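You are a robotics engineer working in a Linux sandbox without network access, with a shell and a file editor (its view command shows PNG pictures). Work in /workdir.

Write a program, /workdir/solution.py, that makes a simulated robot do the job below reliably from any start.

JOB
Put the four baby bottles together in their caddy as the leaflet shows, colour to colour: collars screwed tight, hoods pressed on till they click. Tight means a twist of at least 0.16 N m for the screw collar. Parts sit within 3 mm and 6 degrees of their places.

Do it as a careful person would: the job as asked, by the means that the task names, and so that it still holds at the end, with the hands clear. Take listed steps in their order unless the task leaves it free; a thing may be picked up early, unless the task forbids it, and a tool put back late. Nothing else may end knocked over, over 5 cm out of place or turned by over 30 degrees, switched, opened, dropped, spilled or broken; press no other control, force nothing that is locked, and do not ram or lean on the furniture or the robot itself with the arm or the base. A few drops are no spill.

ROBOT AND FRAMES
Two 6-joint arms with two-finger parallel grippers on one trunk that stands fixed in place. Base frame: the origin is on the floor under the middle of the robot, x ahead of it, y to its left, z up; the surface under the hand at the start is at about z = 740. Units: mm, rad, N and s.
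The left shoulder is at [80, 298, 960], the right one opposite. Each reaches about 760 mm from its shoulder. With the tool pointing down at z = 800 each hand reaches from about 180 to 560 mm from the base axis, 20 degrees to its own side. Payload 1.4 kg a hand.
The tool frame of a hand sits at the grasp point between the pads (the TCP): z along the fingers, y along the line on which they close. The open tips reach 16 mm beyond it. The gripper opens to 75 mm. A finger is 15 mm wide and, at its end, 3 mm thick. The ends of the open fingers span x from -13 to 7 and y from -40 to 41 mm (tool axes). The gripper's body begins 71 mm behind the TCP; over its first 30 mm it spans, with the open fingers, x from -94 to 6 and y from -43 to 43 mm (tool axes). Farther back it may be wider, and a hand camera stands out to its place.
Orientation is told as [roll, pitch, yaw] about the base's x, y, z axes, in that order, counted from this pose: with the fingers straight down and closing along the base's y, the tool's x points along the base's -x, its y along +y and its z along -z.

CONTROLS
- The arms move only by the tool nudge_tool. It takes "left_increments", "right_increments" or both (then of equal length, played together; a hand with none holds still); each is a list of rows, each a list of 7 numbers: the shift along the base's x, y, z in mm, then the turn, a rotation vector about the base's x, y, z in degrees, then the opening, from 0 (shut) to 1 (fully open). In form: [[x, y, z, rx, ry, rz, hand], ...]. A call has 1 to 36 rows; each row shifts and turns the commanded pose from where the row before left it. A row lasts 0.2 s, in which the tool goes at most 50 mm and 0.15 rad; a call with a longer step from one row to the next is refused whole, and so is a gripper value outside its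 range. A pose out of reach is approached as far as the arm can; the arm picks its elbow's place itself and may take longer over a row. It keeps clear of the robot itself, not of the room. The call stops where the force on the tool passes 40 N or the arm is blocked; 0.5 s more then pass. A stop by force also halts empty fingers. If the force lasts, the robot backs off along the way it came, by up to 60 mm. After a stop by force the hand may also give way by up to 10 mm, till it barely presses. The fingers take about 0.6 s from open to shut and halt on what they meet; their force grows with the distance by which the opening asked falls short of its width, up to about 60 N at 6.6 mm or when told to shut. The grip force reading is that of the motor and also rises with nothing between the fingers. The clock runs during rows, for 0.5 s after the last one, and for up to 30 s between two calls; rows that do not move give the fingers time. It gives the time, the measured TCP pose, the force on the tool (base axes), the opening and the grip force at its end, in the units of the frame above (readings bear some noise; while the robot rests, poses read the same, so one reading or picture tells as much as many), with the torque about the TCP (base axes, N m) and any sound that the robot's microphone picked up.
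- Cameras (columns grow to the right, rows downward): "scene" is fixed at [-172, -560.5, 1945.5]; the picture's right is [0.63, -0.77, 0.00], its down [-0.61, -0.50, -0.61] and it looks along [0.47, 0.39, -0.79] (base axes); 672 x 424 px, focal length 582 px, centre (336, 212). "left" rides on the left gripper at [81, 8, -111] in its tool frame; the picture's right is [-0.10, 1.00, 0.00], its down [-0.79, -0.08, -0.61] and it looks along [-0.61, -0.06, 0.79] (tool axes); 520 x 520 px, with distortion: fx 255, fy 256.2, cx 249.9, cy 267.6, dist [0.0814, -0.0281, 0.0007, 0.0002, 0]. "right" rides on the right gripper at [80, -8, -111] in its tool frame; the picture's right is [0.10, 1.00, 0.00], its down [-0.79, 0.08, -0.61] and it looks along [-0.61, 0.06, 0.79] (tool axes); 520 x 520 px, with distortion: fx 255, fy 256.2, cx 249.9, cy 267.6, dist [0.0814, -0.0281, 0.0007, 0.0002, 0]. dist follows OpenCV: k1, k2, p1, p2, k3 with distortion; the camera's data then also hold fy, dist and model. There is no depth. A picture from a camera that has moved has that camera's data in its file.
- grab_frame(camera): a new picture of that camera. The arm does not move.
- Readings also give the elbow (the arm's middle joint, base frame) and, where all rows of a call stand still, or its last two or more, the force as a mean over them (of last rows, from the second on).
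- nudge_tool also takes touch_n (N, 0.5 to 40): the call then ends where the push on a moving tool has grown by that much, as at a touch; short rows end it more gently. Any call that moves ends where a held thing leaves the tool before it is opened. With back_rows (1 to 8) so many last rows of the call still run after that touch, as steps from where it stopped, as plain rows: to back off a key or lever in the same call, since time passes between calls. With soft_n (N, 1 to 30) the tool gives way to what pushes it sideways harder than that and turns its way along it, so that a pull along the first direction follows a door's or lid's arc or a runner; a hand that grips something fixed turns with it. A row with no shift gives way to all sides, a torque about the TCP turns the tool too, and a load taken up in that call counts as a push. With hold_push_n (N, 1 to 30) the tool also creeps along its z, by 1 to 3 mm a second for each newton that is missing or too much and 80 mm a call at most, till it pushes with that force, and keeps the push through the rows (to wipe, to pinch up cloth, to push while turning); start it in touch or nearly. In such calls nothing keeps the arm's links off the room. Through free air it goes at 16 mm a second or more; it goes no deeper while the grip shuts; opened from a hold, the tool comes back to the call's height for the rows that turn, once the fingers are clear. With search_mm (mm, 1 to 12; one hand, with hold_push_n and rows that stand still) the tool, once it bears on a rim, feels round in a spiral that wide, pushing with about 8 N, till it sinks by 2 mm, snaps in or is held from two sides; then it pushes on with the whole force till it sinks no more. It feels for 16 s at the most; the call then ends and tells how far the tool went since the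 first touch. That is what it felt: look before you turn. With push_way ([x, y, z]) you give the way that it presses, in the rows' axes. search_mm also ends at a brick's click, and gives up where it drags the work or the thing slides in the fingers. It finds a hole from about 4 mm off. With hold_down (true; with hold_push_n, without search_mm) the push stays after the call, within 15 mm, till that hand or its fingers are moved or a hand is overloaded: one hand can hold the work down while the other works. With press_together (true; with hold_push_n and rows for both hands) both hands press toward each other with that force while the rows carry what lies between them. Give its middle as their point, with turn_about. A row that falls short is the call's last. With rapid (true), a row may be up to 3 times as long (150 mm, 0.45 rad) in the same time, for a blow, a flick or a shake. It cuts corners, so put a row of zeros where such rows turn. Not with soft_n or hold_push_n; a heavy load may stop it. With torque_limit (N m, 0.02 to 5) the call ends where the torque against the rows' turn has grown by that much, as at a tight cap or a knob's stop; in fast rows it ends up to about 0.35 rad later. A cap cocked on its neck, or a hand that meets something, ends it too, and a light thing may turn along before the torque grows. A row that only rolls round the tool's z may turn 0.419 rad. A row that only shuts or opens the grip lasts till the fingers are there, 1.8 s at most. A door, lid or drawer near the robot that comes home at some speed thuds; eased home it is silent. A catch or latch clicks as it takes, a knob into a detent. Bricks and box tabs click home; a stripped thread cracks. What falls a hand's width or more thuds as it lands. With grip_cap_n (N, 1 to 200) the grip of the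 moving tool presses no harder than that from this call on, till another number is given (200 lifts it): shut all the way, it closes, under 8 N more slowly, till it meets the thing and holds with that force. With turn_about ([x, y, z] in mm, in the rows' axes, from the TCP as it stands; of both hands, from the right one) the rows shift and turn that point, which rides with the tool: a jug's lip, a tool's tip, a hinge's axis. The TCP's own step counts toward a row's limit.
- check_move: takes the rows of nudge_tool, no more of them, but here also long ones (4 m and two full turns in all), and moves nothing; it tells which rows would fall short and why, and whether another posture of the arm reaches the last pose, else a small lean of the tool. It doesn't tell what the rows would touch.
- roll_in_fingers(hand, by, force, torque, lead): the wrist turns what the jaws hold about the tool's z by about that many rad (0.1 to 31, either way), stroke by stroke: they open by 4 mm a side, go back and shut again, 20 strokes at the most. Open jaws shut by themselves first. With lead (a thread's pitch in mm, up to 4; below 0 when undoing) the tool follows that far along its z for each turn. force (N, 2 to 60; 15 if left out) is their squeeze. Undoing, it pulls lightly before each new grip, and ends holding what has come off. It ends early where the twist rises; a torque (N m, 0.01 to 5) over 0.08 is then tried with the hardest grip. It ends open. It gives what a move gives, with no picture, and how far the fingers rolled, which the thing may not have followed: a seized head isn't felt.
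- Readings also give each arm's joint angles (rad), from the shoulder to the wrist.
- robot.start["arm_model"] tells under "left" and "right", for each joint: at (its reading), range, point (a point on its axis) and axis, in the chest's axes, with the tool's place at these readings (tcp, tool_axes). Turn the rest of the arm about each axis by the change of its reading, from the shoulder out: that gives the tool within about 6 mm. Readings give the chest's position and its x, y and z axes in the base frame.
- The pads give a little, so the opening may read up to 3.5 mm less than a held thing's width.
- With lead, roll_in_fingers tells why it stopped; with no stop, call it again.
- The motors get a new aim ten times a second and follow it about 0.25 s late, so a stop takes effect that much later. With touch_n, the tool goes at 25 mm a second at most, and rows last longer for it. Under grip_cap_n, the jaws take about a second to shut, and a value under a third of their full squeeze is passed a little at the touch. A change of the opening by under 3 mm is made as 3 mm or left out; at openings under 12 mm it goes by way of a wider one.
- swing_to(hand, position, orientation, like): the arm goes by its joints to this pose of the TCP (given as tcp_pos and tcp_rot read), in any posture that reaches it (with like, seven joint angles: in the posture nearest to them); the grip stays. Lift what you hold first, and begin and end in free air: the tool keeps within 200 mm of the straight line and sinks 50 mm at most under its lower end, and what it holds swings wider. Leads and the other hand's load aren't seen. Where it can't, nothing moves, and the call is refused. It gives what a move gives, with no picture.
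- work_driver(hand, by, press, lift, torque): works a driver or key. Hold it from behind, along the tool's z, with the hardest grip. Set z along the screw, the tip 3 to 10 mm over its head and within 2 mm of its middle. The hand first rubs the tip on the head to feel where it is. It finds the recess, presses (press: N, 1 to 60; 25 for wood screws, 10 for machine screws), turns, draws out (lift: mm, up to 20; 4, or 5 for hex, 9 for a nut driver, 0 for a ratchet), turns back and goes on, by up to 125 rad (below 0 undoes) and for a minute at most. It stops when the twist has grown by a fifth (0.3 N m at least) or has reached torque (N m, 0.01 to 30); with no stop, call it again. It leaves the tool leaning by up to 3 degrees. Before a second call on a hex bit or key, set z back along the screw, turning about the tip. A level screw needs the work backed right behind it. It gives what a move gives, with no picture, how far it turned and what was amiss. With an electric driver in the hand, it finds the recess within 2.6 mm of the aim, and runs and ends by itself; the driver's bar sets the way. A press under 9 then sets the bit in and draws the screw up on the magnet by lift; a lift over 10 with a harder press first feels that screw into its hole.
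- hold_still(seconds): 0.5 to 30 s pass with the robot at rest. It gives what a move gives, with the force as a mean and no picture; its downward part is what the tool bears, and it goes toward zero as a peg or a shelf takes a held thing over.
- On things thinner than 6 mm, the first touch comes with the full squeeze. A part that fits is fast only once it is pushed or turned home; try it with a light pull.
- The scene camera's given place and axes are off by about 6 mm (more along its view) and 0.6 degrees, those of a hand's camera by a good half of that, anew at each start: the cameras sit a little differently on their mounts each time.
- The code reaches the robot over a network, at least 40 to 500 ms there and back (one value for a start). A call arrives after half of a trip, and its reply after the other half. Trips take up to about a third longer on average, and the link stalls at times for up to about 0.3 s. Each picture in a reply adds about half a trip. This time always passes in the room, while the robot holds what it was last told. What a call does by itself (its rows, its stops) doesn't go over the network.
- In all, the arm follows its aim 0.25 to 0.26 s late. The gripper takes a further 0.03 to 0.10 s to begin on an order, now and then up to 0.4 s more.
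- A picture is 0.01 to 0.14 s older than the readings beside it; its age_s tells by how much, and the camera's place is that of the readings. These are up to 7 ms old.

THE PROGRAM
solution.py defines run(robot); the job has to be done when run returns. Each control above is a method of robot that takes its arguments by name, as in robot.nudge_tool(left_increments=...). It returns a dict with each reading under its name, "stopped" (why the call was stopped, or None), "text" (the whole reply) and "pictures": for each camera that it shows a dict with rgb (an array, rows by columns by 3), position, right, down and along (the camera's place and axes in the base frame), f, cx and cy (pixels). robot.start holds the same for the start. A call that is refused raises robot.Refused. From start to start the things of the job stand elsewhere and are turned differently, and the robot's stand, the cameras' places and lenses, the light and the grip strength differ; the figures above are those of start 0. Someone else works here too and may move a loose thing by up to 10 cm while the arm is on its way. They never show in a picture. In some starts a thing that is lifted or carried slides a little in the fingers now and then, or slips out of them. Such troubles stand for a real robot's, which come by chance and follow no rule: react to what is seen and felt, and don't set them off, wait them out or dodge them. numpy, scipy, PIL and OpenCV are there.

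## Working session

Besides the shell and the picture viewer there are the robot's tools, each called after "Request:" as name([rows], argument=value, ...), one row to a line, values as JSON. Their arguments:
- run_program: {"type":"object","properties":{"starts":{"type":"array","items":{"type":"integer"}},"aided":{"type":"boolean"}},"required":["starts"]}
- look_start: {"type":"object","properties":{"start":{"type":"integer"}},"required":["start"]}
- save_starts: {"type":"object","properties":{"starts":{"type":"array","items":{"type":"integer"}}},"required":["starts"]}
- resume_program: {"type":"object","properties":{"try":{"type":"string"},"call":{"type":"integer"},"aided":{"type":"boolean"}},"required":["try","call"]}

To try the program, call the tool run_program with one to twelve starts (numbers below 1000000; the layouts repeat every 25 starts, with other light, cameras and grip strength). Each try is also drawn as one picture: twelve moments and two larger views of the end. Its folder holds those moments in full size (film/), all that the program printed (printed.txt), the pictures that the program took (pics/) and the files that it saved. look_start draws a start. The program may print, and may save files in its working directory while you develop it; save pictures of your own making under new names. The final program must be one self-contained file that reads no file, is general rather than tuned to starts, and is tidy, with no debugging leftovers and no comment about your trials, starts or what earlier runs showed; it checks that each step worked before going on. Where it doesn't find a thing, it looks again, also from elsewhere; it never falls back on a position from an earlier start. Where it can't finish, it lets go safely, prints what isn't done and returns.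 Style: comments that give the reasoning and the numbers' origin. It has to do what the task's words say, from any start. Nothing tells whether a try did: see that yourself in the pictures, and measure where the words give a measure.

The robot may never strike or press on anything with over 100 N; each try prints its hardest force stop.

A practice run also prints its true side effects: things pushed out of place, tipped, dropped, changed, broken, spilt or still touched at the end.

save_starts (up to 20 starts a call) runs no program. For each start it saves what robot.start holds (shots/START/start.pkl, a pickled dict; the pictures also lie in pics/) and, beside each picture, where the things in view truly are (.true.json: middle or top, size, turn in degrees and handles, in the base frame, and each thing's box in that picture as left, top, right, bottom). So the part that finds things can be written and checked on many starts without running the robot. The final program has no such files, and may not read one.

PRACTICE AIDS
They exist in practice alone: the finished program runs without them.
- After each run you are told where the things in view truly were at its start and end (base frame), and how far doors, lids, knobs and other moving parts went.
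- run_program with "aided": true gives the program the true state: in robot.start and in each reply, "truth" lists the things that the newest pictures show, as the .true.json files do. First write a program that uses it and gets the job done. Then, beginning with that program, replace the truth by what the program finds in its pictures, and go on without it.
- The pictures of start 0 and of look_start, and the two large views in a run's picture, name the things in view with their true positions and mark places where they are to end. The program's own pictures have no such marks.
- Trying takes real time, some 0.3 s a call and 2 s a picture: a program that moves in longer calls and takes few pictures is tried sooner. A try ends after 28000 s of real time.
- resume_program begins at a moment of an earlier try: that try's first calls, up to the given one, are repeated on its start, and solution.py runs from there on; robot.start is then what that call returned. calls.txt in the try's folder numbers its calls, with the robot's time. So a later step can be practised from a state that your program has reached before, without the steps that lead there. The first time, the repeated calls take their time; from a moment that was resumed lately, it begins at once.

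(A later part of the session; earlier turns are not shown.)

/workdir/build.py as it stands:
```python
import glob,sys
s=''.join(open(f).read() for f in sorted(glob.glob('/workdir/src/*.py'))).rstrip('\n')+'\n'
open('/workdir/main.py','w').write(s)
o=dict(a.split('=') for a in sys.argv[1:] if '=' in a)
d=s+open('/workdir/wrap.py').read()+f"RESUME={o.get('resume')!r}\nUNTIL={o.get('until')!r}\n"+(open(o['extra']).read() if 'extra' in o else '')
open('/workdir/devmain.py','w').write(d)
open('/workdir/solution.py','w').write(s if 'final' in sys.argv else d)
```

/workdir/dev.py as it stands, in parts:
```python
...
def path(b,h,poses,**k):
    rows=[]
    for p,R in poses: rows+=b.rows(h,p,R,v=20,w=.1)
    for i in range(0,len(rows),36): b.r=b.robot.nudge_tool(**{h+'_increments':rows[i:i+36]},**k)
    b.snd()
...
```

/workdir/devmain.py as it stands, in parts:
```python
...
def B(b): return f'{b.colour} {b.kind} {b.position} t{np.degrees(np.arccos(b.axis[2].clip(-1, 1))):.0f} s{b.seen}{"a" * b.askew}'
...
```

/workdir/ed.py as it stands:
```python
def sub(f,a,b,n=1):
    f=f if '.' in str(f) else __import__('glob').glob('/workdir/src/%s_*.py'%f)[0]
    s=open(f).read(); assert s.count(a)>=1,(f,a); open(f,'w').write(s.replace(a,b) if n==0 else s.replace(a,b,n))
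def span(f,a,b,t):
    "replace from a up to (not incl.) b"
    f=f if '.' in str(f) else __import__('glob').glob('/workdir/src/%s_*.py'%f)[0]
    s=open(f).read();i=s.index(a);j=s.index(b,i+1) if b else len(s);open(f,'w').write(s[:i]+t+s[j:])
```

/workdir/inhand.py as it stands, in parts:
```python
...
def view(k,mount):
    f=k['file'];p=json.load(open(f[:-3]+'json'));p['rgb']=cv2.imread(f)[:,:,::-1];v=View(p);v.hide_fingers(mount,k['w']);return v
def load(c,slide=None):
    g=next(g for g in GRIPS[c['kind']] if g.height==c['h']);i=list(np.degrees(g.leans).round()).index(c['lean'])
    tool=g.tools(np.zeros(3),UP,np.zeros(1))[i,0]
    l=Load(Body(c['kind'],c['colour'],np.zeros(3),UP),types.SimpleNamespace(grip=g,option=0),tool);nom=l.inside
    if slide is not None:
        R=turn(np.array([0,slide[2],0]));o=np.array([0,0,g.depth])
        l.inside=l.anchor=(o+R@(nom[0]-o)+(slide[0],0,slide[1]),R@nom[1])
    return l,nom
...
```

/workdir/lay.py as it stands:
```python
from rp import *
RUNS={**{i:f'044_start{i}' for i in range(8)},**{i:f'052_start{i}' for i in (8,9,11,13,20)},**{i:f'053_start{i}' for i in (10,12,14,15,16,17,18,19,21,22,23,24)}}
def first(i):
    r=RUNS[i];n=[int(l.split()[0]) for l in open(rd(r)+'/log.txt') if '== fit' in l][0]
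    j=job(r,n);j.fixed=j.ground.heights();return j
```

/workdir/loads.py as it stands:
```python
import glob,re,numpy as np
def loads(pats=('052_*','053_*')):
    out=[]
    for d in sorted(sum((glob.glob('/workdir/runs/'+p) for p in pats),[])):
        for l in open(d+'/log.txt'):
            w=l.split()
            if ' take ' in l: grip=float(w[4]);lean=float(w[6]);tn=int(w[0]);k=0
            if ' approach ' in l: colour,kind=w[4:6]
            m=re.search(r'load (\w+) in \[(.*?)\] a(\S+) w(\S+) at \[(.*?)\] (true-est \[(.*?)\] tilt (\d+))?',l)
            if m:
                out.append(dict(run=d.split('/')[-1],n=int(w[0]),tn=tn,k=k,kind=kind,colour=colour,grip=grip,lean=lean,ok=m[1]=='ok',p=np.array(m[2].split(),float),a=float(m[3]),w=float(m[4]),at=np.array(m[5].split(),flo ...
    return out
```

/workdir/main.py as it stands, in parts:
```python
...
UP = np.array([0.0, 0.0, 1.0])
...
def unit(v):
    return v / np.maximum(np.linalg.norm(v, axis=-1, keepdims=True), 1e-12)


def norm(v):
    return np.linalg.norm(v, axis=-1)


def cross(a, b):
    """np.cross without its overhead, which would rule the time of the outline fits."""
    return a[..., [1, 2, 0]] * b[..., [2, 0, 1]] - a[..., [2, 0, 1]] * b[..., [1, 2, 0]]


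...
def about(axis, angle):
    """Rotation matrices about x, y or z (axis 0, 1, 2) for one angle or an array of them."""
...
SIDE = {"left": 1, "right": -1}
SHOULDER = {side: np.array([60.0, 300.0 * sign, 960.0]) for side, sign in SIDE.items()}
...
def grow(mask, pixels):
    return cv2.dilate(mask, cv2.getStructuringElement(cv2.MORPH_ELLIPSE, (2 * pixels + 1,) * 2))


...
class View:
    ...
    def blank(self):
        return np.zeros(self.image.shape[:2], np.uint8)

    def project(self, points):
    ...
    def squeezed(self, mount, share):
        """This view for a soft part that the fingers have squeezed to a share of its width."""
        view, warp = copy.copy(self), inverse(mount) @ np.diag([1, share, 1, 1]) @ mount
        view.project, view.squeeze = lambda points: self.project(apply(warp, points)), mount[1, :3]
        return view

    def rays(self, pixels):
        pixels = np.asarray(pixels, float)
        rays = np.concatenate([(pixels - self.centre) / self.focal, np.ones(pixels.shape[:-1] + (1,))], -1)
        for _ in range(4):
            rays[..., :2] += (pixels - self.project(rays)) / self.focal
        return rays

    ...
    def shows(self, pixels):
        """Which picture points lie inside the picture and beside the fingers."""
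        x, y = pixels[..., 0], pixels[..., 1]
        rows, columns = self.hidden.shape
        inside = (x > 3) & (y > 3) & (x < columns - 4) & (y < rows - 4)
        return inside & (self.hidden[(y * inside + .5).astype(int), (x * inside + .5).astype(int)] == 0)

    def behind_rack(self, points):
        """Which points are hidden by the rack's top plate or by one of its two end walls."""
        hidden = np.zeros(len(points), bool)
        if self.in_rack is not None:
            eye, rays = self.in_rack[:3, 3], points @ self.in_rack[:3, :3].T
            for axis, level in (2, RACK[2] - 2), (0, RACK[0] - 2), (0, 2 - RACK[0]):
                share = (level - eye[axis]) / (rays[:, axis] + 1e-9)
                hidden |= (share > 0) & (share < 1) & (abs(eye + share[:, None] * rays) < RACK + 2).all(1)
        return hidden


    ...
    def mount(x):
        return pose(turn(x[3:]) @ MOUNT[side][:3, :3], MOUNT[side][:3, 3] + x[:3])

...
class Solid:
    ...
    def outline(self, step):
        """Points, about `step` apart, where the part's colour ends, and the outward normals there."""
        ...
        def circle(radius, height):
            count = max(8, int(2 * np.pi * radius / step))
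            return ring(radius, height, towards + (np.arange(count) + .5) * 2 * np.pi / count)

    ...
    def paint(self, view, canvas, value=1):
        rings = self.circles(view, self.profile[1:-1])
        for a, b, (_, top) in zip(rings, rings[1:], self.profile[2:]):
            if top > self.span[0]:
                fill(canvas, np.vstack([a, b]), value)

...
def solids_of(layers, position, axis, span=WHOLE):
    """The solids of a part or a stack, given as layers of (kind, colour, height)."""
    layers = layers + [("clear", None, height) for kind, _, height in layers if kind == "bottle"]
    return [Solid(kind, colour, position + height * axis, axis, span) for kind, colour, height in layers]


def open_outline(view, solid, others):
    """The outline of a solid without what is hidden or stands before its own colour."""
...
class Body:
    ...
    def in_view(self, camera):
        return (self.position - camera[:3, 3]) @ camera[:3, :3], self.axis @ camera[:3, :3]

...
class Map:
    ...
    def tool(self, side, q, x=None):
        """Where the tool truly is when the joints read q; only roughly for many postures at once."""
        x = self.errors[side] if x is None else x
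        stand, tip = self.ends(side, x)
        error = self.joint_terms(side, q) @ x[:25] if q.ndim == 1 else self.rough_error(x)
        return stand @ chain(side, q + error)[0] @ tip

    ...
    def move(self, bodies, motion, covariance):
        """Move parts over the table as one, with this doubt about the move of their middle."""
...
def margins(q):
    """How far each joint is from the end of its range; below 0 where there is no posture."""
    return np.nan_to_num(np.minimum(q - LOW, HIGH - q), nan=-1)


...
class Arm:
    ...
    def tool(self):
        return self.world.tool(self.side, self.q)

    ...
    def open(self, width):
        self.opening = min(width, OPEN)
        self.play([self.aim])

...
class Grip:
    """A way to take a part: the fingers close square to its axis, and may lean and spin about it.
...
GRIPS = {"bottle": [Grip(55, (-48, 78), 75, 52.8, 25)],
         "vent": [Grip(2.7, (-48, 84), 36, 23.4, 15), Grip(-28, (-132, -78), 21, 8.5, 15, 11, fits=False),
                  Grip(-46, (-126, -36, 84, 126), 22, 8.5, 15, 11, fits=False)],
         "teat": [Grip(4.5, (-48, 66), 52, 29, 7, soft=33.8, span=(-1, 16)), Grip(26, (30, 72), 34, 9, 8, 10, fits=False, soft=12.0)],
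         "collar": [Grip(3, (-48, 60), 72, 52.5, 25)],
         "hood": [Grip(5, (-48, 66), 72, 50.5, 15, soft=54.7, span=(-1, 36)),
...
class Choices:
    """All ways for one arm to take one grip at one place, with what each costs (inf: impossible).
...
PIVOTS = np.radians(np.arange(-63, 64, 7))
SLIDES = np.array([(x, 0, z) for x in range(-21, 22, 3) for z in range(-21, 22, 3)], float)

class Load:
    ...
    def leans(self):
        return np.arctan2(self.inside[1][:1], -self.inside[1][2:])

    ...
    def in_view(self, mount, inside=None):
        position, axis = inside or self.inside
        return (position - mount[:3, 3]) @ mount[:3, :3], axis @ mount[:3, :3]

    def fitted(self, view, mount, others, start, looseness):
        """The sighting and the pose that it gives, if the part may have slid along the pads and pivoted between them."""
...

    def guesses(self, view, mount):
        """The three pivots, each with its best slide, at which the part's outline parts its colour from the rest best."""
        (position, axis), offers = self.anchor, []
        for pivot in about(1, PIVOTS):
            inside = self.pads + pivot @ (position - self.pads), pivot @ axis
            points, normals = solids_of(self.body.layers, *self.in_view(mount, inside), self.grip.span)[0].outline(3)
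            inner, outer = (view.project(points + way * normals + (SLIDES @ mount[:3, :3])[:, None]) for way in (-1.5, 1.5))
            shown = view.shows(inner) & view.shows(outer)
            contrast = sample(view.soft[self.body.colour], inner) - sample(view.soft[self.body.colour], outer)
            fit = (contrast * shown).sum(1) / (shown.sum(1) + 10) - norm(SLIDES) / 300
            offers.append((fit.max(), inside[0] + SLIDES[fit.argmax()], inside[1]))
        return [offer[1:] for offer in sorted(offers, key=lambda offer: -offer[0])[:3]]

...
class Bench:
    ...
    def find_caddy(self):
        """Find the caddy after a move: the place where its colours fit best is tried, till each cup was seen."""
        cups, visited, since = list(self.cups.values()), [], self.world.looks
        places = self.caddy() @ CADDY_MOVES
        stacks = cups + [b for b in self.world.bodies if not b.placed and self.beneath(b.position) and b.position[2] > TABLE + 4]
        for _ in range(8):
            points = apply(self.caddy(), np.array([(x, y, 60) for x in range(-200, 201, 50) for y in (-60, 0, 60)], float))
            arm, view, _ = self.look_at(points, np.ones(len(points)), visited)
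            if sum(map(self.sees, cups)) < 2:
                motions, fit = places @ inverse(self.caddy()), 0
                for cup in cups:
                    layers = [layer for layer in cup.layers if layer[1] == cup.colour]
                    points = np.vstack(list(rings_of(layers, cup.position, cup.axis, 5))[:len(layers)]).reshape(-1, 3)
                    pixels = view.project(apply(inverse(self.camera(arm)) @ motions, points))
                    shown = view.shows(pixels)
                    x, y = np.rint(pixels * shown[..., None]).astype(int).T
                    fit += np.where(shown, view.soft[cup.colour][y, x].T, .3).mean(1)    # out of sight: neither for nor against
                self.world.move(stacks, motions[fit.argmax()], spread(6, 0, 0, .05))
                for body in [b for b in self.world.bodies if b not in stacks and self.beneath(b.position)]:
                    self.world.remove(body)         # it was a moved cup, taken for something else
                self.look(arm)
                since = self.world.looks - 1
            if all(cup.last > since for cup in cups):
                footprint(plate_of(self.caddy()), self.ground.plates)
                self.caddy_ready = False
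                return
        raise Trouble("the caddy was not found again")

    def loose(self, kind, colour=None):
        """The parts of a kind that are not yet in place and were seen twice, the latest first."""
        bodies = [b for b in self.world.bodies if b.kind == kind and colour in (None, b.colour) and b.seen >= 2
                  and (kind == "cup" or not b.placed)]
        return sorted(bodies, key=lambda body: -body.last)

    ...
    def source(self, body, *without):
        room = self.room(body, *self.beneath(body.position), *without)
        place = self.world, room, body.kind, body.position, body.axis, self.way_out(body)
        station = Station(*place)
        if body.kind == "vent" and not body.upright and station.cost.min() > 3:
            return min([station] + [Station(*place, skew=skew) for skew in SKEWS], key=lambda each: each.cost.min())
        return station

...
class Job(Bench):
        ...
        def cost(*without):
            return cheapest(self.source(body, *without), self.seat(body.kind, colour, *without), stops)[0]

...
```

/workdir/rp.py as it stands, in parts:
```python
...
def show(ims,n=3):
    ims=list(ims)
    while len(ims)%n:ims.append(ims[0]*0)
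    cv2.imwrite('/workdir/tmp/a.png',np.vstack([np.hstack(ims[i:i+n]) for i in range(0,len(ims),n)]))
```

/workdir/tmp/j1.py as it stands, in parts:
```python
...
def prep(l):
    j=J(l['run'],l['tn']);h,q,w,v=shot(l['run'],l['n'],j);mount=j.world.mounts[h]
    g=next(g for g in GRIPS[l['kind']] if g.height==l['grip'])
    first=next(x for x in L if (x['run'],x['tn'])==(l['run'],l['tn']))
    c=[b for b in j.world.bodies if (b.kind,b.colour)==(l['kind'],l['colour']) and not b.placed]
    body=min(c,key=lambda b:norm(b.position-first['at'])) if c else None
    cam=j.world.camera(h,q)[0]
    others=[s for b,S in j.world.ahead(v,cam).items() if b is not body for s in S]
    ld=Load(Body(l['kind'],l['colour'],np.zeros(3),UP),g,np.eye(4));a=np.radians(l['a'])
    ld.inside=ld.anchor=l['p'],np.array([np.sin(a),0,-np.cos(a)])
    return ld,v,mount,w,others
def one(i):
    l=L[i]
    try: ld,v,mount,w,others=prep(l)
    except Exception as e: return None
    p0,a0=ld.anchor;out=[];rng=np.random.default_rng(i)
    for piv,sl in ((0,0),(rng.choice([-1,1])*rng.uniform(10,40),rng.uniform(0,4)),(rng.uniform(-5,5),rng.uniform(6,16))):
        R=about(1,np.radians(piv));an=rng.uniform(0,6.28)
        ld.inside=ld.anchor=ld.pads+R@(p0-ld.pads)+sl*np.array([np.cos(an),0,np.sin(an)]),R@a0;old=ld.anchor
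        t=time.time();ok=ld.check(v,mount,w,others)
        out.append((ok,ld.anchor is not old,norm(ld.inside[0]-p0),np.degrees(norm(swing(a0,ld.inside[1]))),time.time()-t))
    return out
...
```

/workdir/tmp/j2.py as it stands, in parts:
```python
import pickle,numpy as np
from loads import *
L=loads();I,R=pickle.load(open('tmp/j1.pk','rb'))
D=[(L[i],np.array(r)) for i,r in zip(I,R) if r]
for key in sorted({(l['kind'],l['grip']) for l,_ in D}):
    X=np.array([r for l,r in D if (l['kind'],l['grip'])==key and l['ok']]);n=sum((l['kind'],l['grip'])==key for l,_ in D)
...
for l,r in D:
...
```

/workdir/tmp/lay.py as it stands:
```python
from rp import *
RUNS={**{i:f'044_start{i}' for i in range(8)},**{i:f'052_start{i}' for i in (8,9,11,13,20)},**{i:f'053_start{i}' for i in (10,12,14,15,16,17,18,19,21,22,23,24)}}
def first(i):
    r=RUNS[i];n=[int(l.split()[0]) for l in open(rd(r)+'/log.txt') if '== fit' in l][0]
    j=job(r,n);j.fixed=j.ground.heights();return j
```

```bash
cd /workdir && cat > tmp/e2.py <<'EOF'
from ed import *
sub(2,'''    def behind_rack(self''','''    def coloured(self, colour, pixels, otherwise):
        """How surely these picture points have a colour (0 to 1), where the picture shows them."""
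        shown = self.shows(pixels)
        x, y = np.moveaxis(np.rint(pixels * shown[..., None]).astype(int), -1, 0)
        return np.where(shown, self.soft[colour][y, x], otherwise)

    def behind_rack(self''')
span(6,'            inner, outer = (view.project(points + way','            offers.append((fit.max()','''            points = points + (SLIDES @ mount[:3, :3])[:, None]
            inner, outer = (view.coloured(self.body.colour, view.project(points + way * normals), np.nan) for way in (-1.5, 1.5))
            fit = np.nansum(inner - outer, 1) / (np.isfinite(inner - outer).sum(1) + 10) - norm(SLIDES) / 300
''')
span(7,'                    shown = view.shows(pixels)\n','                self.world.move(stacks','''                    fit += view.coloured(cup.colour, pixels, .3).mean(1)    # out of sight: neither for nor against
''')
EOF
./py tmp/e2.py && python3 build.py >/dev/null; time ./py tmp/j1.py 1 && ./py tmp/j2.py
```

```text
1706 1099
('bottle', 55.0) 263 259 found [1.   0.62 0.46] wrong slide [0.   0.19 0.18] stale ok [0.   0.13 0.31] t [0.03 0.07 0.07]
('collar', 3.0) 184 173 found [0.99 0.79 0.6 ] wrong slide [0.01 0.01 0.02] stale ok [0.   0.04 0.12] t [0.07 0.1  0.11]
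('hood', 5.0) 146 112 found [0.91 0.33 0.35] wrong slide [0.09 0.24 0.27] stale ok [0.   0.31 0.21] t [0.03 0.08 0.08]
('teat', 4.5) 217 213 found [0.98 0.36 0.35] wrong slide [0.02 0.31 0.38] stale ok [0.   0.33 0.25] t [0.02 0.07 0.07]
('teat', 26.0) 6 6 found [1.   0.33 0.33] wrong slide [0. 0. 0.] stale ok [0.   0.17 0.33] t [0.06 0.11 0.11]
('vent', -46.0) 44 39 found [0.97 0.31 0.44] wrong slide [0.03 0.15 0.36] stale ok [0.   0.54 0.21] t [0.01 0.05 0.09]
('vent', -28.0) 17 17 found [1.   0.88 0.53] wrong slide [0. 0. 0.] stale ok [0.   0.06 0.35] t [0.03 0.09 0.07]
('vent', 2.7) 222 197 found [0.99 0.42 0.35] wrong slide [0.01 0.21 0.22] stale ok [0.   0.22 0.22] t [0.05 0.11 0.11]
052_start11 1111 collar 3.0 30.0 True [ 4.7 63.1] T [ 3.5 -1.5 -0.1] 0
052_start11 1373 hood 5.0 24.0 True [4.4 0.7] T None None
052_start13 1188 hood 5.0 24.0 True [7.  0.6] T [-3.7  4.2  1.1] 1
052_start13 1228 hood 5.0 30.0 True [5.5 0.5] T None None
052_start8 1187 hood 5.0 -18.0 False [10.2 28.7] T [0.2 3.1 1.6] 1
052_start8 1283 hood 5.0 -6.0 False [20.6 54. ] T None None
052_start9 468 teat 4.5 48.0 True [ 7.6 28.6] T [-0.6 -2.7  0.2] 0
052_start9 1124 hood 5.0 30.0 True [3.5 0.3] T None None
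053_start10 59 hood 5.0 6.0 True [5.3 0.5] T None None
053_start10 223 vent 2.7 42.0 False [ 9.1 28.4] T [25.3 22.   0.3] 28
053_start12 1088 hood 5.0 18.0 False [6.6 1.9] T [-2.7  1.1  0.4] 0
053_start14 568 teat 4.5 54.0 True [ 7.5 13.5] T [-2.2  0.6 -0. ] 3
053_start14 574 teat 4.5 54.0 True [12.5  1. ] T [-2.3 -0.2  0.3] 2
053_start16 204 vent 2.7 -36.0 True [18.  22.7] T [-1.6  2.9  0.7] 78
053_start16 280 vent -46.0 90.0 True [9.  9.6] T [ 2.5 11.9  5.2] 72
053_start16 415 teat 4.5 18.0 True [5.2 1. ] T [-0.8  4.2  0.4] 1
053_start16 962 hood 5.0 12.0 True [4.7 2.4] T [-3.6  3.3  0.9] 1
053_start16 1043 hood 5.0 42.0 True [4.5 0.5] T None None
053_start17 1144 hood 5.0 12.0 True [1.  5.9] T [-3.5  7.   0.4] 0
053_start19 1060 hood 5.0 6.0 True [5.1 0.1] T None None
053_start19 1081 hood 5.0 6.0 True [4.8 3. ] T None None
053_start21 158 bottle 55.0 54.0 False [13.8  0.9] T [  5.6   0.2 -14.4] 0
real	2m19.413s
user	4m29.698s
sys	0m1.722s
```

```bash
cd /workdir && cat > tmp/j3.py <<'EOF'
from loads import *
np.set_printoptions(precision=1,suppress=True)
L=loads(('044_*','052_*','053_*'))
import itertools
for key,g in itertools.groupby(L,lambda l:(l['run'],l['tn'])):
    g=list(g);P=np.array([l['p'] for l in g]);A=np.array([l['a'] for l in g])
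    Z=[l['T'][2] for l in g if l['T'] is not None]
    tl=[int(l['tilt']) for l in g[1:] if l['tilt'] and int(l['tilt'])<60]
    if np.ptp(P,axis=0).max()>4 or np.ptp(A)>6 or (Z and (np.ptp(Z)>6 or abs(np.array(Z)).max()>6)) or tl and max(tl)>7:
        l=g[0];print(key[0][3:],key[1],l['kind'],l['grip'],l['lean'],' | '.join(f"{'' if x['ok'] else 'U'}{x['p'][0]:.0f},{x['p'][2]:.0f} a{x['a']:.0f} Tz{x['T'][2] if x['T'] is not None else np.nan:.0f} t{x['tilt']}" for x in g[:5]))
EOF
./py tmp/j3.py | cut -c1-220
```

```text
_start0 272 vent -42.0 102.0 -31,22 a-107 Tz6 t79 | -33,18 a-102 Tz2 t75
_start0 324 vent -42.0 84.0 -30,18 a-97 Tz7 t78 | -31,17 a-96 Tz7 t65
_start0 874 collar 3.0 30.0 7,20 a-30 Tz-0 t0 | 7,20 a-30 Tz1 t1 | 7,19 a-30 Tz-0 t0 | 8,19 a-30 Tz0 t0 | 8,18 a-32 Tz-0 t2
_start0 1019 hood 5.0 18.0 5,23 a-18 Tz-19 t0 | 5,23 a-19 Tznan tNone | U5,23 a-19 Tznan tNone | U5,23 a-19 Tznan tNone
_start0 1100 hood 5.0 18.0 4,24 a-15 Tznan tNone | 4,24 a-15 Tz-57 t0 | U4,24 a-15 Tz-10 t0 | U4,24 a-15 Tz-11 t0 | 5,23 a-19 Tz-10 t0
_start0 1150 hood 5.0 24.0 4,23 a-23 Tznan tNone | 3,29 a-27 Tznan tNone | U3,29 a-27 Tznan tNone
_start1 214 vent 2.7 -36.0 -10,19 a37 Tz1 t78 | -10,19 a37 Tz1 t1 | -10,19 a41 Tz1 t1 | -8,17 a49 Tz-2 t4 | -8,17 a48 Tz-1 t14
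_start1 364 vent 2.7 84.0 12,10 a-85 Tz-0 t77 | 12,16 a-85 Tz2 t1 | U12,16 a-85 Tz6 t12 | U12,16 a-85 Tz3 t19 | U12,16 a-85 Tz1 t17
_start1 446 vent 2.7 36.0 7,19 a-36 Tz0 t78 | 6,20 a-36 Tz2 t0 | 5,21 a-20 Tz1 t22 | 5,21 a-18 Tz2 t21 | 5,21 a-16 Tz1 t74
_start2 445 teat 26.0 54.0 27,49 a-47 Tz4 t0 | 27,49 a-48 Tz7 t8
_start2 1058 hood 5.0 30.0 10,31 a-42 Tznan tNone | U10,31 a-42 Tznan tNone | 12,26 a-50 Tznan tNone | U12,26 a-50 Tznan tNone | 10,31 a-46 Tznan tNone
_start2 1104 hood 5.0 48.0 13,19 a-51 Tz1 t0 | 12,20 a-48 Tz-54 t0 | U12,20 a-48 Tz-9 t0
_start3 458 collar 3.0 12.0 4,20 a-12 Tz-20 t0 | 4,21 a-12 Tznan tNone | 4,20 a-13 Tznan tNone | 4,20 a-13 Tznan tNone
_start3 691 collar 3.0 18.0 4,20 a-18 Tznan tNone | 4,20 a-18 Tz-67 t0 | 5,20 a-18 Tz-19 t0 | 5,20 a-19 Tz-19 t0 | 4,20 a-18 Tz-20 t0
_start3 940 hood 5.0 18.0 2,30 a-22 Tz8 t0 | 2,33 a-26 Tz12 t4 | U2,33 a-26 Tz11 t8
_start3 970 hood 5.0 24.0 8,25 a-23 Tz-18 t0 | 8,26 a-25 Tznan tNone | U8,26 a-25 Tznan tNone | U8,26 a-25 Tznan tNone
_start3 1016 hood 5.0 24.0 5,30 a-27 Tz6 t0 | 6,33 a-32 Tz10 t3 | U6,33 a-32 Tz10 t9
_start5 252 vent 2.7 66.0 10,21 a-72 Tz-0 t81 | 10,21 a-73 Tz3 t0 | 7,24 a-69 Tz-1 t1 | 6,25 a-66 Tz-2 t4 | 9,22 a-74 Tz0 t7
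_start5 932 hood 5.0 24.0 5,23 a-22 Tz-20 t0 | U5,23 a-22 Tznan tNone | U5,23 a-22 Tznan tNone | U5,23 a-22 Tznan tNone
_start5 1007 hood 5.0 12.0 3,24 a-12 Tznan tNone | 3,24 a-12 Tz-56 t0 | U3,24 a-12 Tz-8 t0 | U3,24 a-12 Tz-11 t0
_start7 549 collar 3.0 24.0 7,20 a-24 Tz-1 t0 | 6,20 a-24 Tz1 t0 | 7,20 a-24 Tz1 t0 | 7,20 a-24 Tz0 t0 | 6,20 a-24 Tz0 t0
_start7 704 collar 3.0 24.0 6,21 a-24 Tznan tNone | 5,22 a-24 Tz-66 t0 | 6,21 a-24 Tz-16 t0 | 6,21 a-24 Tz-18 t0
_start7 824 collar 3.0 48.0 10,20 a-50 Tz1 t0 | 11,20 a-44 Tz0 t6 | 12,20 a-44 Tz2 t0 | 11,20 a-44 Tz1 t1
_start7 1021 hood 5.0 24.0 6,23 a-25 Tznan tNone | 7,22 a-24 Tz-57 t0 | 6,22 a-22 Tz-11 t0 | 7,22 a-25 Tz-9 t0 | 7,22 a-24 Tz-8 t0
_start7 1107 hood 5.0 36.0 U10,23 a-36 Tznan tNone | 8,31 a-39 Tznan tNone | 10,28 a-45 Tznan tNone | U10,28 a-45 Tznan tNone | U10,28 a-45 Tznan tNone
_start11 826 collar 3.0 30.0 9,21 a-30 Tznan tNone | 8,21 a-30 Tznan tNone | 9,21 a-30 Tznan tNone | 10,21 a-37 Tznan tNone | 9,21 a-37 Tznan tNone
_start11 1314 hood 5.0 24.0 7,22 a-24 Tznan tNone | 7,22 a-24 Tz-58 t0 | 7,21 a-24 Tz-9 t0 | 7,21 a-24 Tz-10 t0
_start13 776 collar 3.0 30.0 7,20 a-30 Tz-1 t0 | 6,21 a-30 Tz-1 t0 | 7,20 a-30 Tz-1 t0 | 6,20 a-29 Tz-0 t0 | 7,20 a-31 Tz-0 t1
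_start13 979 collar 3.0 48.0 10,17 a-48 Tznan tNone | 10,17 a-48 Tz-65 t0 | U10,17 a-48 Tz-19 t0 | 11,17 a-48 Tz-18 t0 | 10,17 a-48 Tz-15 t0
_start14 589 collar 3.0 24.0 6,19 a-24 Tz-20 t0 | 5,21 a-24 Tznan tNone | 5,20 a-24 Tznan tNone
_start14 723 collar 3.0 24.0 6,21 a-23 Tz-19 t0 | 6,21 a-24 Tznan tNone | 6,21 a-24 Tznan tNone | 6,20 a-24 Tznan tNone
_start14 1025 collar 3.0 36.0 8,21 a-36 Tz-0 t0 | 5,21 a-36 Tz-0 t1 | 6,20 a-36 Tz-2 t0 | 6,20 a-36 Tz-1 t1 | 6,21 a-40 Tz-1 t6
_start15 466 collar 3.0 24.0 6,20 a-23 Tznan tNone | 6,20 a-24 Tznan tNone | 6,20 a-24 Tznan tNone | 6,21 a-25 Tznan tNone | 6,21 a-25 Tznan tNone
_start20 569 collar 3.0 18.0 4,20 a-18 Tznan tNone | 4,20 a-18 Tz-64 t0 | 4,20 a-18 Tz-18 t0
_start20 942 hood 5.0 18.0 5,22 a-18 Tznan tNone | 5,22 a-18 Tz-55 t0 | 5,22 a-18 Tz-8 t0
_start20 1029 hood 5.0 24.0 6,22 a-23 Tznan tNone | 6,22 a-24 Tz-55 t0 | U6,22 a-24 Tz-14 t0 | U6,22 a-24 Tz-10 t0 | U6,22 a-24 Tz-10 t0
_start8 603 collar 3.0 12.0 4,20 a-12 Tz-21 t0 | 3,21 a-12 Tznan tNone | 4,20 a-13 Tznan tNone | 4,20 a-13 Tznan tNone
_start8 735 collar 3.0 12.0 4,20 a-12 Tz-21 t0 | 4,20 a-12 Tznan tNone | 4,19 a-12 Tznan tNone | 4,20 a-12 Tznan tNone | 4,20 a-13 Tznan tNone
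_start9 1035 hood 5.0 12.0 2,22 a-12 Tz0 t0 | 2,22 a-12 Tz1 t0 | U2,22 a-12 Tz-9 t0
_start10 208 vent 2.7 42.0 8,18 a-43 Tz1 t82 | U8,18 a-43 Tz0 t28 | 2,23 a-4 Tz0 t42 | 2,23 a-3 Tz-1 t41 | 2,23 a-2 Tz-0 t41
_start12 44 bottle 55.0 12.0 13,72 a-12 Tz-0 t1 | 10,85 a-6 Tz-4 t1 | 11,86 a-6 Tz-4 t1 | 15,86 a-10 Tz-2 t4
_start12 428 collar 3.0 12.0 3,20 a-12 Tznan tNone | 3,20 a-12 Tznan tNone | 3,19 a-12 Tznan tNone | 3,19 a-12 Tznan tNone | 3,19 a-12 Tznan tNone
_start14 451 teat 4.5 42.0 12,21 a-40 Tz-0 t0 | 6,26 a-14 Tz-12 t55 | 5,27 a-11 Tz6 t48 | 5,27 a-11 Tz-2 t47 | 5,27 a-11 Tz6 t31
_start14 583 collar 3.0 18.0 4,20 a-18 Tz-20 t0 | 4,20 a-18 Tznan tNone | 4,20 a-18 Tznan tNone | 4,20 a-18 Tznan tNone
_start14 701 collar 3.0 24.0 6,21 a-24 Tz-18 t0 | 6,21 a-24 Tznan tNone | 6,20 a-24 Tznan tNone | 6,20 a-24 Tznan tNone | 6,20 a-24 Tznan tNone
_start16 219 vent -46.0 84.0 -36,8 a-84 Tz-1 t78 | -36,13 a-90 Tz4 t79
_start16 426 collar 3.0 18.0 4,21 a-18 Tz-20 t0 | 4,21 a-18 Tznan tNone | 4,20 a-18 Tznan tNone | 4,20 a-18 Tznan tNone | 4,21 a-18 Tznan tNone
_start16 681 collar 3.0 24.0 6,20 a-24 Tz-0 t0 | 7,20 a-24 Tz1 t1 | 7,20 a-24 Tz-0 t0 | 6,20 a-24 Tz1 t0 | 6,20 a-24 Tz0 t0
_start16 993 hood 5.0 18.0 4,22 a-17 Tz-20 t0 | 4,22 a-18 Tznan tNone | U4,22 a-18 Tznan tNone
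_start16 1069 hood 5.0 24.0 7,22 a-25 Tznan tNone | 7,22 a-24 Tz-54 t0 | U7,22 a-24 Tz-10 t0
_start17 635 collar 3.0 24.0 10,20 a-23 Tznan tNone | 7,22 a-8 Tznan tNone | 8,22 a-8 Tznan tNone | 8,21 a-7 Tznan tNone
_start18 260 vent 2.7 48.0 11,18 a-48 Tz-20 t78 | 11,18 a-49 Tz0 t0 | 11,18 a-48 Tz0 t1 | 11,18 a-48 Tz0 t0
_start19 237 vent -46.0 96.0 U-34,18 a-96 Tz8 t79 | -38,14 a-98 Tz2 t77
_start19 663 collar 3.0 12.0 3,21 a-12 Tz-2 t0 | 3,22 a-12 Tz-0 t0 | 3,21 a-12 Tz0 t0 | 4,21 a-21 Tz-0 t10 | 4,21 a-22 Tz-0 t1
_start19 1009 hood 5.0 36.0 10,22 a-36 Tznan tNone | 10,22 a-36 Tz-57 t0 | U10,22 a-36 Tz-10 t0
_start21 147 bottle 55.0 54.0 U56,48 a-54 Tz-14 t0 | U56,48 a-54 Tz-13 t0 | U56,48 a-54 Tz-14 t0 | U56,48 a-54 Tz-14 t1 | U56,48 a-54 Tz-13 t4
_start21 691 collar 3.0 24.0 3,21 a-23 Tz-21 t0 | 3,21 a-23 Tznan tNone | 3,20 a-24 Tznan tNone | 3,20 a-24 Tznan tNone
_start22 191 vent 2.7 42.0 5,22 a-41 Tz0 t82 | 4,21 a-45 Tz-1 t7 | 4,21 a-45 Tz-1 t5 | 4,21 a-44 Tz-2 t4 | 5,21 a-45 Tz-1 t3
_start22 296 vent -46.0 126.0 U-30,33 a-126 Tz-1 t79 | U-30,33 a-126 Tz6 t74
```

```bash
cd /workdir && cat > tmp/e3.py <<'EOF'
from ed import *
span(6,'    def guesses(self',None,'''    def guesses(self, view, mount, up):
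        """Up to three poses whose outline parts the colour from the rest much better than the known one's does.

        A part slides down by its weight, or up when it meets something, but hardly sideways.
        """
        (position, axis), fits, insides = self.anchor, [], []
        for pivot in about(1, PIVOTS):
            insides.append((self.pads + pivot @ (position - self.pads), pivot @ axis))
            points, normals = solids_of(self.body.layers, *self.in_view(mount, insides[-1]), self.grip.span)[0].outline(3)
            points = points + (SLIDES @ mount[:3, :3])[:, None]
            inner, outer = (view.coloured(self.body.colour, view.project(points + way * normals), np.nan) for way in (-1.5, 1.5))
            fits.append(np.nansum(inner - outer, 1) / (np.isfinite(inner - outer).sum(1) + 10))
        fits = np.array(fits) - norm(SLIDES) / 300 - norm(cross(SLIDES, up)) / 40 - abs(PIVOTS[:, None]) / 10
        known = fits[len(PIVOTS) // 2, norm(SLIDES) < 2.5].max()
        return [(insides[i][0] + SLIDES[fits[i].argmax()], insides[i][1])
                for i in np.argsort(-fits.max(1))[:3] if fits[i].max() > known + GAIN]

    def check(self, view, mount, width, up, others):
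        """Measure how the part lies in the hand (`up` is in tool axes).  False if it is not seen there.

        Shadows and a view from end on allow many poses, so a slide has to fit better than none.
        """
        if self.grip.soft:                          # the pads give about 1.3 mm
            view = view.squeezed(mount, min(1, (width + 1.3) / self.grip.soft))
        still, here = self.fitted(view, mount, others, self.anchor, 1)
        slides = [self.fitted(view, mount, others, start, 1.5) for start in self.guesses(view, mount, up)]
        slides = [(slid.support * slid.count, there) for slid, there in slides
                  if slid and slid.count > 25 and slid.support > max(SUP, still.support if still else 0)]
        if slides:
            self.inside = self.anchor = max(slides, key=lambda slide: slide[0])[1]
        elif still:
            self.inside = here
        return bool(slides or still)
''')
sub(6,'''SLIDES = np.array([(x, 0, z) for x in range(-21, 22, 3) for z in range(-21, 22, 3)], float)''','''SLIDES = np.array([(x, 0, z) for x in range(-20, 21, 2) for z in range(-20, 21, 2)], float)
GAIN, SUP = .12, .7''')
sub('tmp/j1.py',"return ld,v,mount,w,others","return ld,v,mount,w,j.world.tool(h,q)[2,:3],others")
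sub('tmp/j1.py',"ld,v,mount,w,others=prep","ld,v,mount,w,up,others=prep")
sub('tmp/j1.py',"ld.check(v,mount,w,others)","ld.check(v,mount,w,up,others)")
sub('tmp/j1.py',"sl*np.array([np.cos(an),0,np.sin(an)])","sl*unit(up*(1,0,1))+rng.normal(0,.7,3)*(1,0,1)*(sl>0)")
sub('tmp/j1.py',"ld.pads+R@(p0-ld.pads)+sl*unit(up*(1,0,1))","ld.pads+R@(p0-ld.pads+sl*unit(up*(1,0,1)))")
EOF
./py tmp/e3.py && python3 build.py >/dev/null; time ./py tmp/j1.py 1 && ./py tmp/j2.py
```

```text
1706 1099
('bottle', 55.0) 263 259 found [1.   0.79 0.81] wrong slide [0.   0.16 0.11] stale ok [0.   0.03 0.03] t [0.11 0.13 0.12]
('collar', 3.0) 184 173 found [1.   0.84 0.78] wrong slide [0.   0.02 0.03] stale ok [0.   0.02 0.  ] t [0.14 0.17 0.16]
('hood', 5.0) 146 112 found [1.   0.34 0.54] wrong slide [0.   0.21 0.2 ] stale ok [0.   0.35 0.06] t [0.12 0.13 0.14]
('teat', 4.5) 217 213 found [1.   0.44 0.52] wrong slide [0.   0.27 0.46] stale ok [0.   0.27 0.02] t [0.09 0.11 0.11]
('teat', 26.0) 6 6 found [1.   0.67 0.67] wrong slide [0. 0. 0.] stale ok [0. 0. 0.] t [0.13 0.14 0.14]
('vent', -46.0) 44 39 found [1.   0.28 0.28] wrong slide [0.   0.26 0.59] stale ok [0.   0.46 0.13] t [0.13 0.15 0.15]
('vent', -28.0) 17 17 found [1.   0.88 0.76] wrong slide [0.   0.   0.06] stale ok [0.   0.   0.06] t [0.12 0.16 0.15]
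('vent', 2.7) 222 197 found [1.   0.5  0.53] wrong slide [0.   0.18 0.25] stale ok [0.   0.13 0.11] t [0.13 0.15 0.15]
052_start8 1187 hood 5.0 -18.0 False [10.2 28.8] T [0.2 3.1 1.6] 1
052_start8 1244 hood 5.0 48.0 False [20.8  0.9] T None None
053_start10 223 vent 2.7 42.0 False [ 8.9 28.3] T [25.3 22.   0.3] 28
053_start12 284 vent 2.7 -48.0 False [17.3 27.9] T [-2.6  1.2  0.6] 1
053_start19 226 vent 2.7 -48.0 False [14.2 27.5] T [ 3.9 -0.2  0.1] 1
053_start19 982 hood 5.0 18.0 False [22.8  5.9] T [3.5 1.1 0.7] 1
053_start21 158 bottle 55.0 54.0 False [13.7  1.1] T [  5.6   0.2 -14.4] 0
real	3m59.941s
user	7m41.105s
sys	0m2.143s
```

```bash
cd /workdir && cat > tmp/j4.py <<'EOF'
sys_=__import__('sys');sys_.path.insert(0,'/workdir/tmp')
from j1 import *
ims=[]
for r,n in [('052_start8',1187),('052_start8',1244),('053_start12',284),('053_start19',226),('053_start19',982),('053_start10',223)]:
    l=next(l for l in L if (l['run'],l['n'])==(r,n));ld,v,mount,w,up,others=prep(l)
    old=ld.anchor;ld.check(v,mount,w,up,others)
    vs=v.squeezed(mount,min(1,(w+1.3)/ld.grip.soft)) if ld.grip.soft else v
    im=cv2.resize(np.clip(v.image*1.3,0,255).astype(np.uint8)[130:348,150:370,::-1],None,fx=2,fy=2,interpolation=cv2.INTER_CUBIC)
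    for ins,c in ((old,(0,0,255)),(ld.inside,(255,255,255))):
        S=solids_of(ld.body.layers,*ld.in_view(mount,ins),ld.grip.span)
        for p in vs.project(open_outline(vs,S[0],S+others)[0]):cv2.circle(im,tuple(((p+.5-(150,130))*2).astype(int)),1,c,-1)
        s,_=ld.fitted(vs,mount,others,ins,1);print(r,n,s and (round(s.support,2),s.count))
    ims.append(im)
show(ims,3)
EOF
./py tmp/j4.py; ./py -c "
import pickle,numpy as np
from loads import *
L=loads();I,R=pickle.load(open('tmp/j1.pk','rb'))
D=[(L[i],np.array(r)) for i,r in zip(I,R) if r]
for key in sorted({(l['kind'],l['grip']) for l,_ in D}):
    X=np.array([r for l,r in D if (l['kind'],l['grip'])==key and l['ok']])
    for k in (1,2):
        Y=X[X[:,k,1]>0,k];print(key,k,round(len(Y)/len(X),2),np.percentile(Y[:,2],[50,80,95]).round(1),np.percentile(Y[:,3],[50,80,95]).round(1))
"
```

```text
052_start8 1187 None
052_start8 1187 (np.float64(0.82), np.int64(68))
052_start8 1244 None
052_start8 1244 (np.float64(0.72), np.int64(54))
053_start12 284 None
053_start12 284 (np.float64(1.0), np.int64(29))
053_start19 226 None
053_start19 226 (np.float64(1.0), np.int64(27))
053_start19 982 None
053_start19 982 (np.float64(0.68), np.int64(40))
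053_start10 223 None
053_start10 223 (np.float64(0.89), np.int64(108))
('bottle', 55.0) 1 0.89 [1.1 2.3 4. ] [0.7 1.7 3.1]
('bottle', 55.0) 2 0.92 [1.1 2.  3.7] [0.8 1.5 3.6]
('collar', 3.0) 1 0.76 [0.4 0.8 1.7] [0.3 0.5 2. ]
('collar', 3.0) 2 0.8 [0.4 0.9 2.2] [0.3 0.5 2. ]
('hood', 5.0) 1 0.54 [1.3 2.2 3.4] [2.  5.  7.4]
('hood', 5.0) 2 0.73 [1.4 3.  4.6] [0.9 2.6 8.3]
('teat', 4.5) 1 0.7 [1.4 2.5 6.7] [ 2.3  7.6 35.4]
('teat', 4.5) 2 0.98 [1.7 3.3 5.1] [ 2.4 11.  39.1]
('teat', 26.0) 1 0.67 [0.6 0.7 0.8] [1.6 1.8 1.9]
('teat', 26.0) 2 0.67 [0.7 0.9 1.2] [0.8 1.2 1.4]
('vent', -46.0) 1 0.51 [ 2.  10.6 17.6] [ 1.8 10.8 18.1]
('vent', -46.0) 2 0.85 [ 9.6 19.9 44.5] [ 6.7 18.3 44.3]
('vent', -28.0) 1 0.88 [0.8 1.1 1.4] [0.3 0.5 0.5]
('vent', -28.0) 2 0.71 [1.  1.5 2. ] [0.2 0.3 2.1]
('vent', 2.7) 1 0.64 [0.9 2.1 4.9] [ 0.7  5.2 22.8]
('vent', 2.7) 2 0.77 [1.  2.  3.4] [ 0.7 15.8 25.8]
```

View /workdir/tmp/a.png

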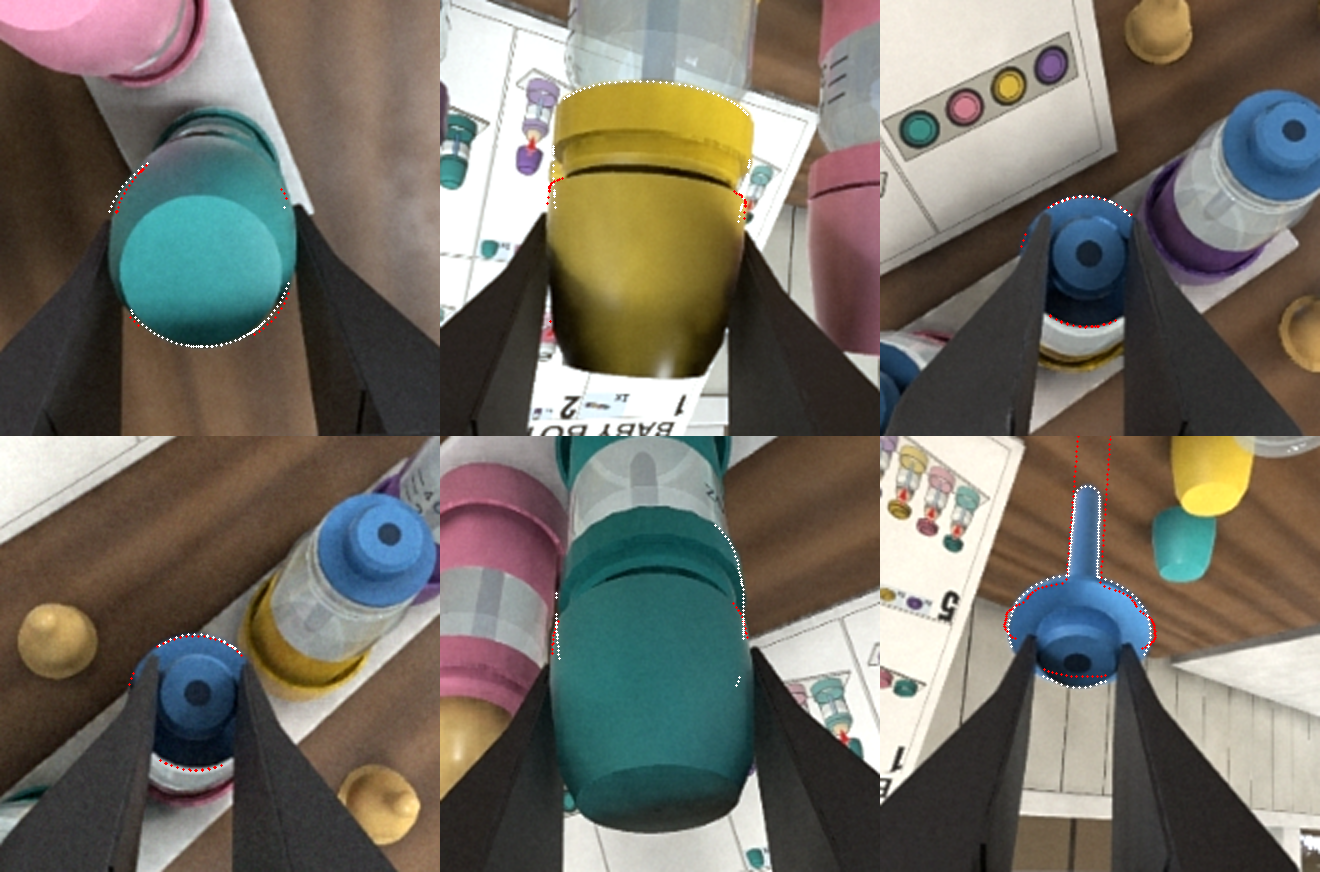

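```bash
cd /workdir && cat > tmp/e4.py <<'EOF'
from ed import *
span(6,'    def guesses(self',None,'''    def guesses(self, view, mount, up):
        """Up to three poses whose outline parts the colour from the rest much better than the known one's does.

        A part slides down by its weight, or up when it meets something, but hardly sideways.
        """
        (position, axis), insides, contrasts = self.anchor, [], []
        for pivot in about(1, PIVOTS):
            insides.append((self.pads + pivot @ (position - self.pads), pivot @ axis))
            points, normals = solids_of(self.body.layers, *self.in_view(mount, insides[-1]), self.grip.span)[0].outline(3)
            points = points + (SLIDES @ mount[:3, :3])[:, None]
            inner, outer = (view.coloured(self.body.colour, view.project(points + way * normals), np.nan) for way in (-1.5, 1.5))
            contrasts.append([np.nansum(inner - outer, 1), np.isfinite(inner - outer).sum(1) + 8])
        # Eight points more count for the known pose and against any other: a short outline proves nothing.
        sums, counts = np.swapaxes(contrasts, 0, 1)
        known = ((sums + 8) / counts)[len(PIVOTS) // 2, norm(SLIDES) < 2.5].max()
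        fits = sums / counts - norm(SLIDES) / 300 - norm(cross(SLIDES, up)) / 40 - abs(PIVOTS[:, None]) / 10
        return [(insides[i][0] + SLIDES[fits[i].argmax()], insides[i][1])
                for i in np.argsort(-fits.max(1))[:3] if fits[i].max() > known]

    def check(self, view, mount, width, up, others):
        """Measure how the part lies in the hand (`up` is in tool axes).  False if it is not seen there."""
        plain = view.without([other for other in others if other.colour == self.body.colour])
        if self.grip.soft:                          # the pads give about 1.3 mm
            view, plain = (each.squeezed(mount, min(1, (width + 1.3) / self.grip.soft)) for each in (view, plain))
        still, here = self.fitted(view, mount, others, self.anchor, 1)
        slides = [self.fitted(view, mount, others, start, 1.5) for start in self.guesses(plain, mount, up)]
        slides = [(slid.support * slid.count, there) for slid, there in slides
                  if slid and slid.count > 30 and slid.support > max(.7, still.support if still else 0)]
        if slides:
            self.inside = self.anchor = max(slides, key=lambda slide: slide[0])[1]
        elif still:
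            self.inside = here
        return bool(slides or still)
''')
sub(6,'GAIN, SUP = .12, .7\n','')
sub(2,'''    def rays(self, pixels):''','''    def without(self, solids):
        """This view with all that these solids cover counted as hidden."""
        view, covered = copy.copy(self), self.blank()
        for solid in solids:
            solid.paint(self, covered)
        view.hidden = self.hidden | grow(covered, 3)
        return view

    def rays(self, pixels):''')
EOF
./py tmp/e4.py && python3 build.py >/dev/null; time ./py tmp/j1.py 1 && ./py tmp/j2.py
```

```text
1706 1099
('bottle', 55.0) 263 259 found [1.   0.7  0.68] wrong slide [0.   0.21 0.16] stale ok [0.   0.05 0.07] t [0.11 0.14 0.12]
('collar', 3.0) 184 173 found [1.   0.84 0.78] wrong slide [0.   0.02 0.03] stale ok [0.   0.02 0.  ] t [0.14 0.16 0.16]
('hood', 5.0) 146 112 found [1.   0.26 0.48] wrong slide [0.   0.14 0.12] stale ok [0.   0.39 0.12] t [0.11 0.12 0.12]
('teat', 4.5) 217 213 found [1.   0.29 0.53] wrong slide [0.   0.16 0.44] stale ok [0.   0.45 0.02] t [0.1  0.11 0.12]
('teat', 26.0) 6 6 found [1.   0.67 0.67] wrong slide [0. 0. 0.] stale ok [0. 0. 0.] t [0.14 0.15 0.16]
('vent', -46.0) 44 39 found [1.   0.28 0.26] wrong slide [0.   0.05 0.  ] stale ok [0.   0.54 0.46] t [0.13 0.14 0.14]
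('vent', -28.0) 17 17 found [1.   0.88 0.71] wrong slide [0.   0.   0.06] stale ok [0.   0.   0.12] t [0.13 0.15 0.15]
('vent', 2.7) 222 197 found [1.   0.5  0.54] wrong slide [0.   0.17 0.17] stale ok [0.   0.14 0.13] t [0.13 0.15 0.15]
053_start10 223 vent 2.7 42.0 False [ 8.9 28.3] T [25.3 22.   0.3] 28
053_start21 158 bottle 55.0 54.0 False [13.7  1.1] T [  5.6   0.2 -14.4] 0
real	3m55.330s
user	7m34.235s
sys	0m1.953s
```

```bash
cd /workdir && cat > tmp/j5.py <<'EOF'
from lay import *
j=first(15);b=max(j.loose('bottle'),key=lambda b:min(norm((b.position-s)[:2]) for s in SHOULDER.values()));print(B(b))
room=j.room(b)
for g in [GRIPS['bottle'][0],Grip(55,(48,96),75,52.8,25,11),Grip(62,(48,96),75,52.8,25,12),Grip(87,(48,96),62,43,25,8),Grip(87,(48,96),62,43,25,12),Grip(87,(-114,-60),62,43,25,12)]:
    for side in SIDE:
        c=Choices(j.world,room,side,g,b.position,UP,[20*UP])
        for l in range(len(g.leans)):
            s=c.cost[l].argmin()
            if np.isfinite(c.cost[l,s]):print(g.height,g.depth,side,np.degrees(g.leans[l]).round(),c.cost[l,s].round(1),margins(c.q[l,s]),c.back[l,s])
for k in ('collar','teat','hood','vent'):
    for b in j.loose(k):
        r=min(norm((b.position-s)[:2]) for s in SHOULDER.values())
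        if r>640:print(B(b),round(r),j.source(b).cost.min())
EOF
./py tmp/j5.py; W=170 ./lg 053_start15 0 9999 'TROUBLE|take|approach|settle' | head -24
```

```text
purple bottle [801.18 324.86 739.94] t0 s4
55 8.0 left 66.0 2.2 [2.55 0.6  0.27 1.52 1.53 1.98] [-42.58   0.    42.27]
55 11 left 66.0 1.7 [2.55 0.63 0.34 1.49 1.53 1.98] [-42.58   0.    42.27]
62 12 left 66.0 1.6 [2.55 0.65 0.36 1.49 1.53 1.98] [-42.58   0.    42.27]
87 8 left 66.0 2.5 [2.55 0.66 0.27 1.48 1.53 1.98] [-42.58   0.    42.27]
87 8 left 72.0 1.3 [2.55 0.74 0.53 1.3  1.53 1.99] [-45.7    0.    38.88]
87 8 left 78.0 1.5 [2.62 0.72 0.6  1.13 1.21 2.05] [-46.95 -12.58  35.18]
87 12 left 66.0 1.8 [2.55 0.7  0.36 1.53 1.53 1.98] [-42.58   0.    42.27]
87 12 left 72.0 1.2 [2.55 0.77 0.59 1.28 1.53 1.99] [-45.7    0.    38.88]
87 12 left 78.0 1.5 [2.62 0.75 0.65 1.1  1.21 2.05] [-46.95 -12.58  35.18]
purple collar [ 761.69 -401.31  740.05] t0 s4 709 inf
 43 80 approach left pink cup [527.7 45.9 740.1] t0 s9 q [52. 111. 95. 77. 176. 43.]
 58 104 take grip 55 lean 12.0 open 75 cost 0.0 0.1 seat [494.4 42.9 748.1]
 58 104 approach left pink bottle [554.5 328.1 740.] t0 s8 q [-5. 97. 106. 88. 163. 1.]
 80 145 settle 5 off [1. 0.5 1.5]
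 89 161 settle 5 off [-1.3 0.1 -3.8]
 94 171 settle 4 off [0.5 0.3 0.1]
 99 178 take grip 55 lean 18.0 open 75 cost 0.1 0.1 seat [492.7 123.8 748.5]
 99 178 approach left teal bottle [552.9 492.7 740.2] t0 s10 q [-36. 101. 99. 80. 162. -4.]
 115 208 settle 3 off [0.2 0.1 1.6]
 123 224 settle 5 off [-0. 0.5 -0.]
 127 231 settle 3 off [0.1 0.3 -0.]
 133 238 take grip 55 lean 24.0 open 75 cost 0.1 0.1 seat [497.2 -39.5 748.3]
 133 238 approach left yellow bottle [498.3 236. 739.9] t0 s21 q [16. 57. 178. 34. 162. -4.]
 151 270 settle 4 off [-0.7 -0.7 -1.1]
 155 277 settle 3 off [0.1 0. 0.2]
 161 284 take grip 55 lean 66.0 open 75 cost 2.2 1.0 RELAY [310. -30. 740.]
 161 284 approach left purple bottle [803.2 324.8 740.4] t0 s22 q [-3. 146. 52. -3. 158. -8.]
 169 302 TROUBLE the left arm stopped: something is in the way
 170 304 take grip 55 lean 66.0 open 75 cost 5.9 1.0 RELAY [310. -30. 740.]
 170 304 approach left purple bottle [803.5 324.8 740.4] t0 s24 q [0. 148. 47. -1. 173. -1.]
 177 314 TROUBLE a place is out of reach
 182 326 TROUBLE there is no way to bring the purple bottle
 186 337 TROUBLE there is no way to bring the purple bottle
 190 346 TROUBLE there is no way to bring the purple bottle
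```

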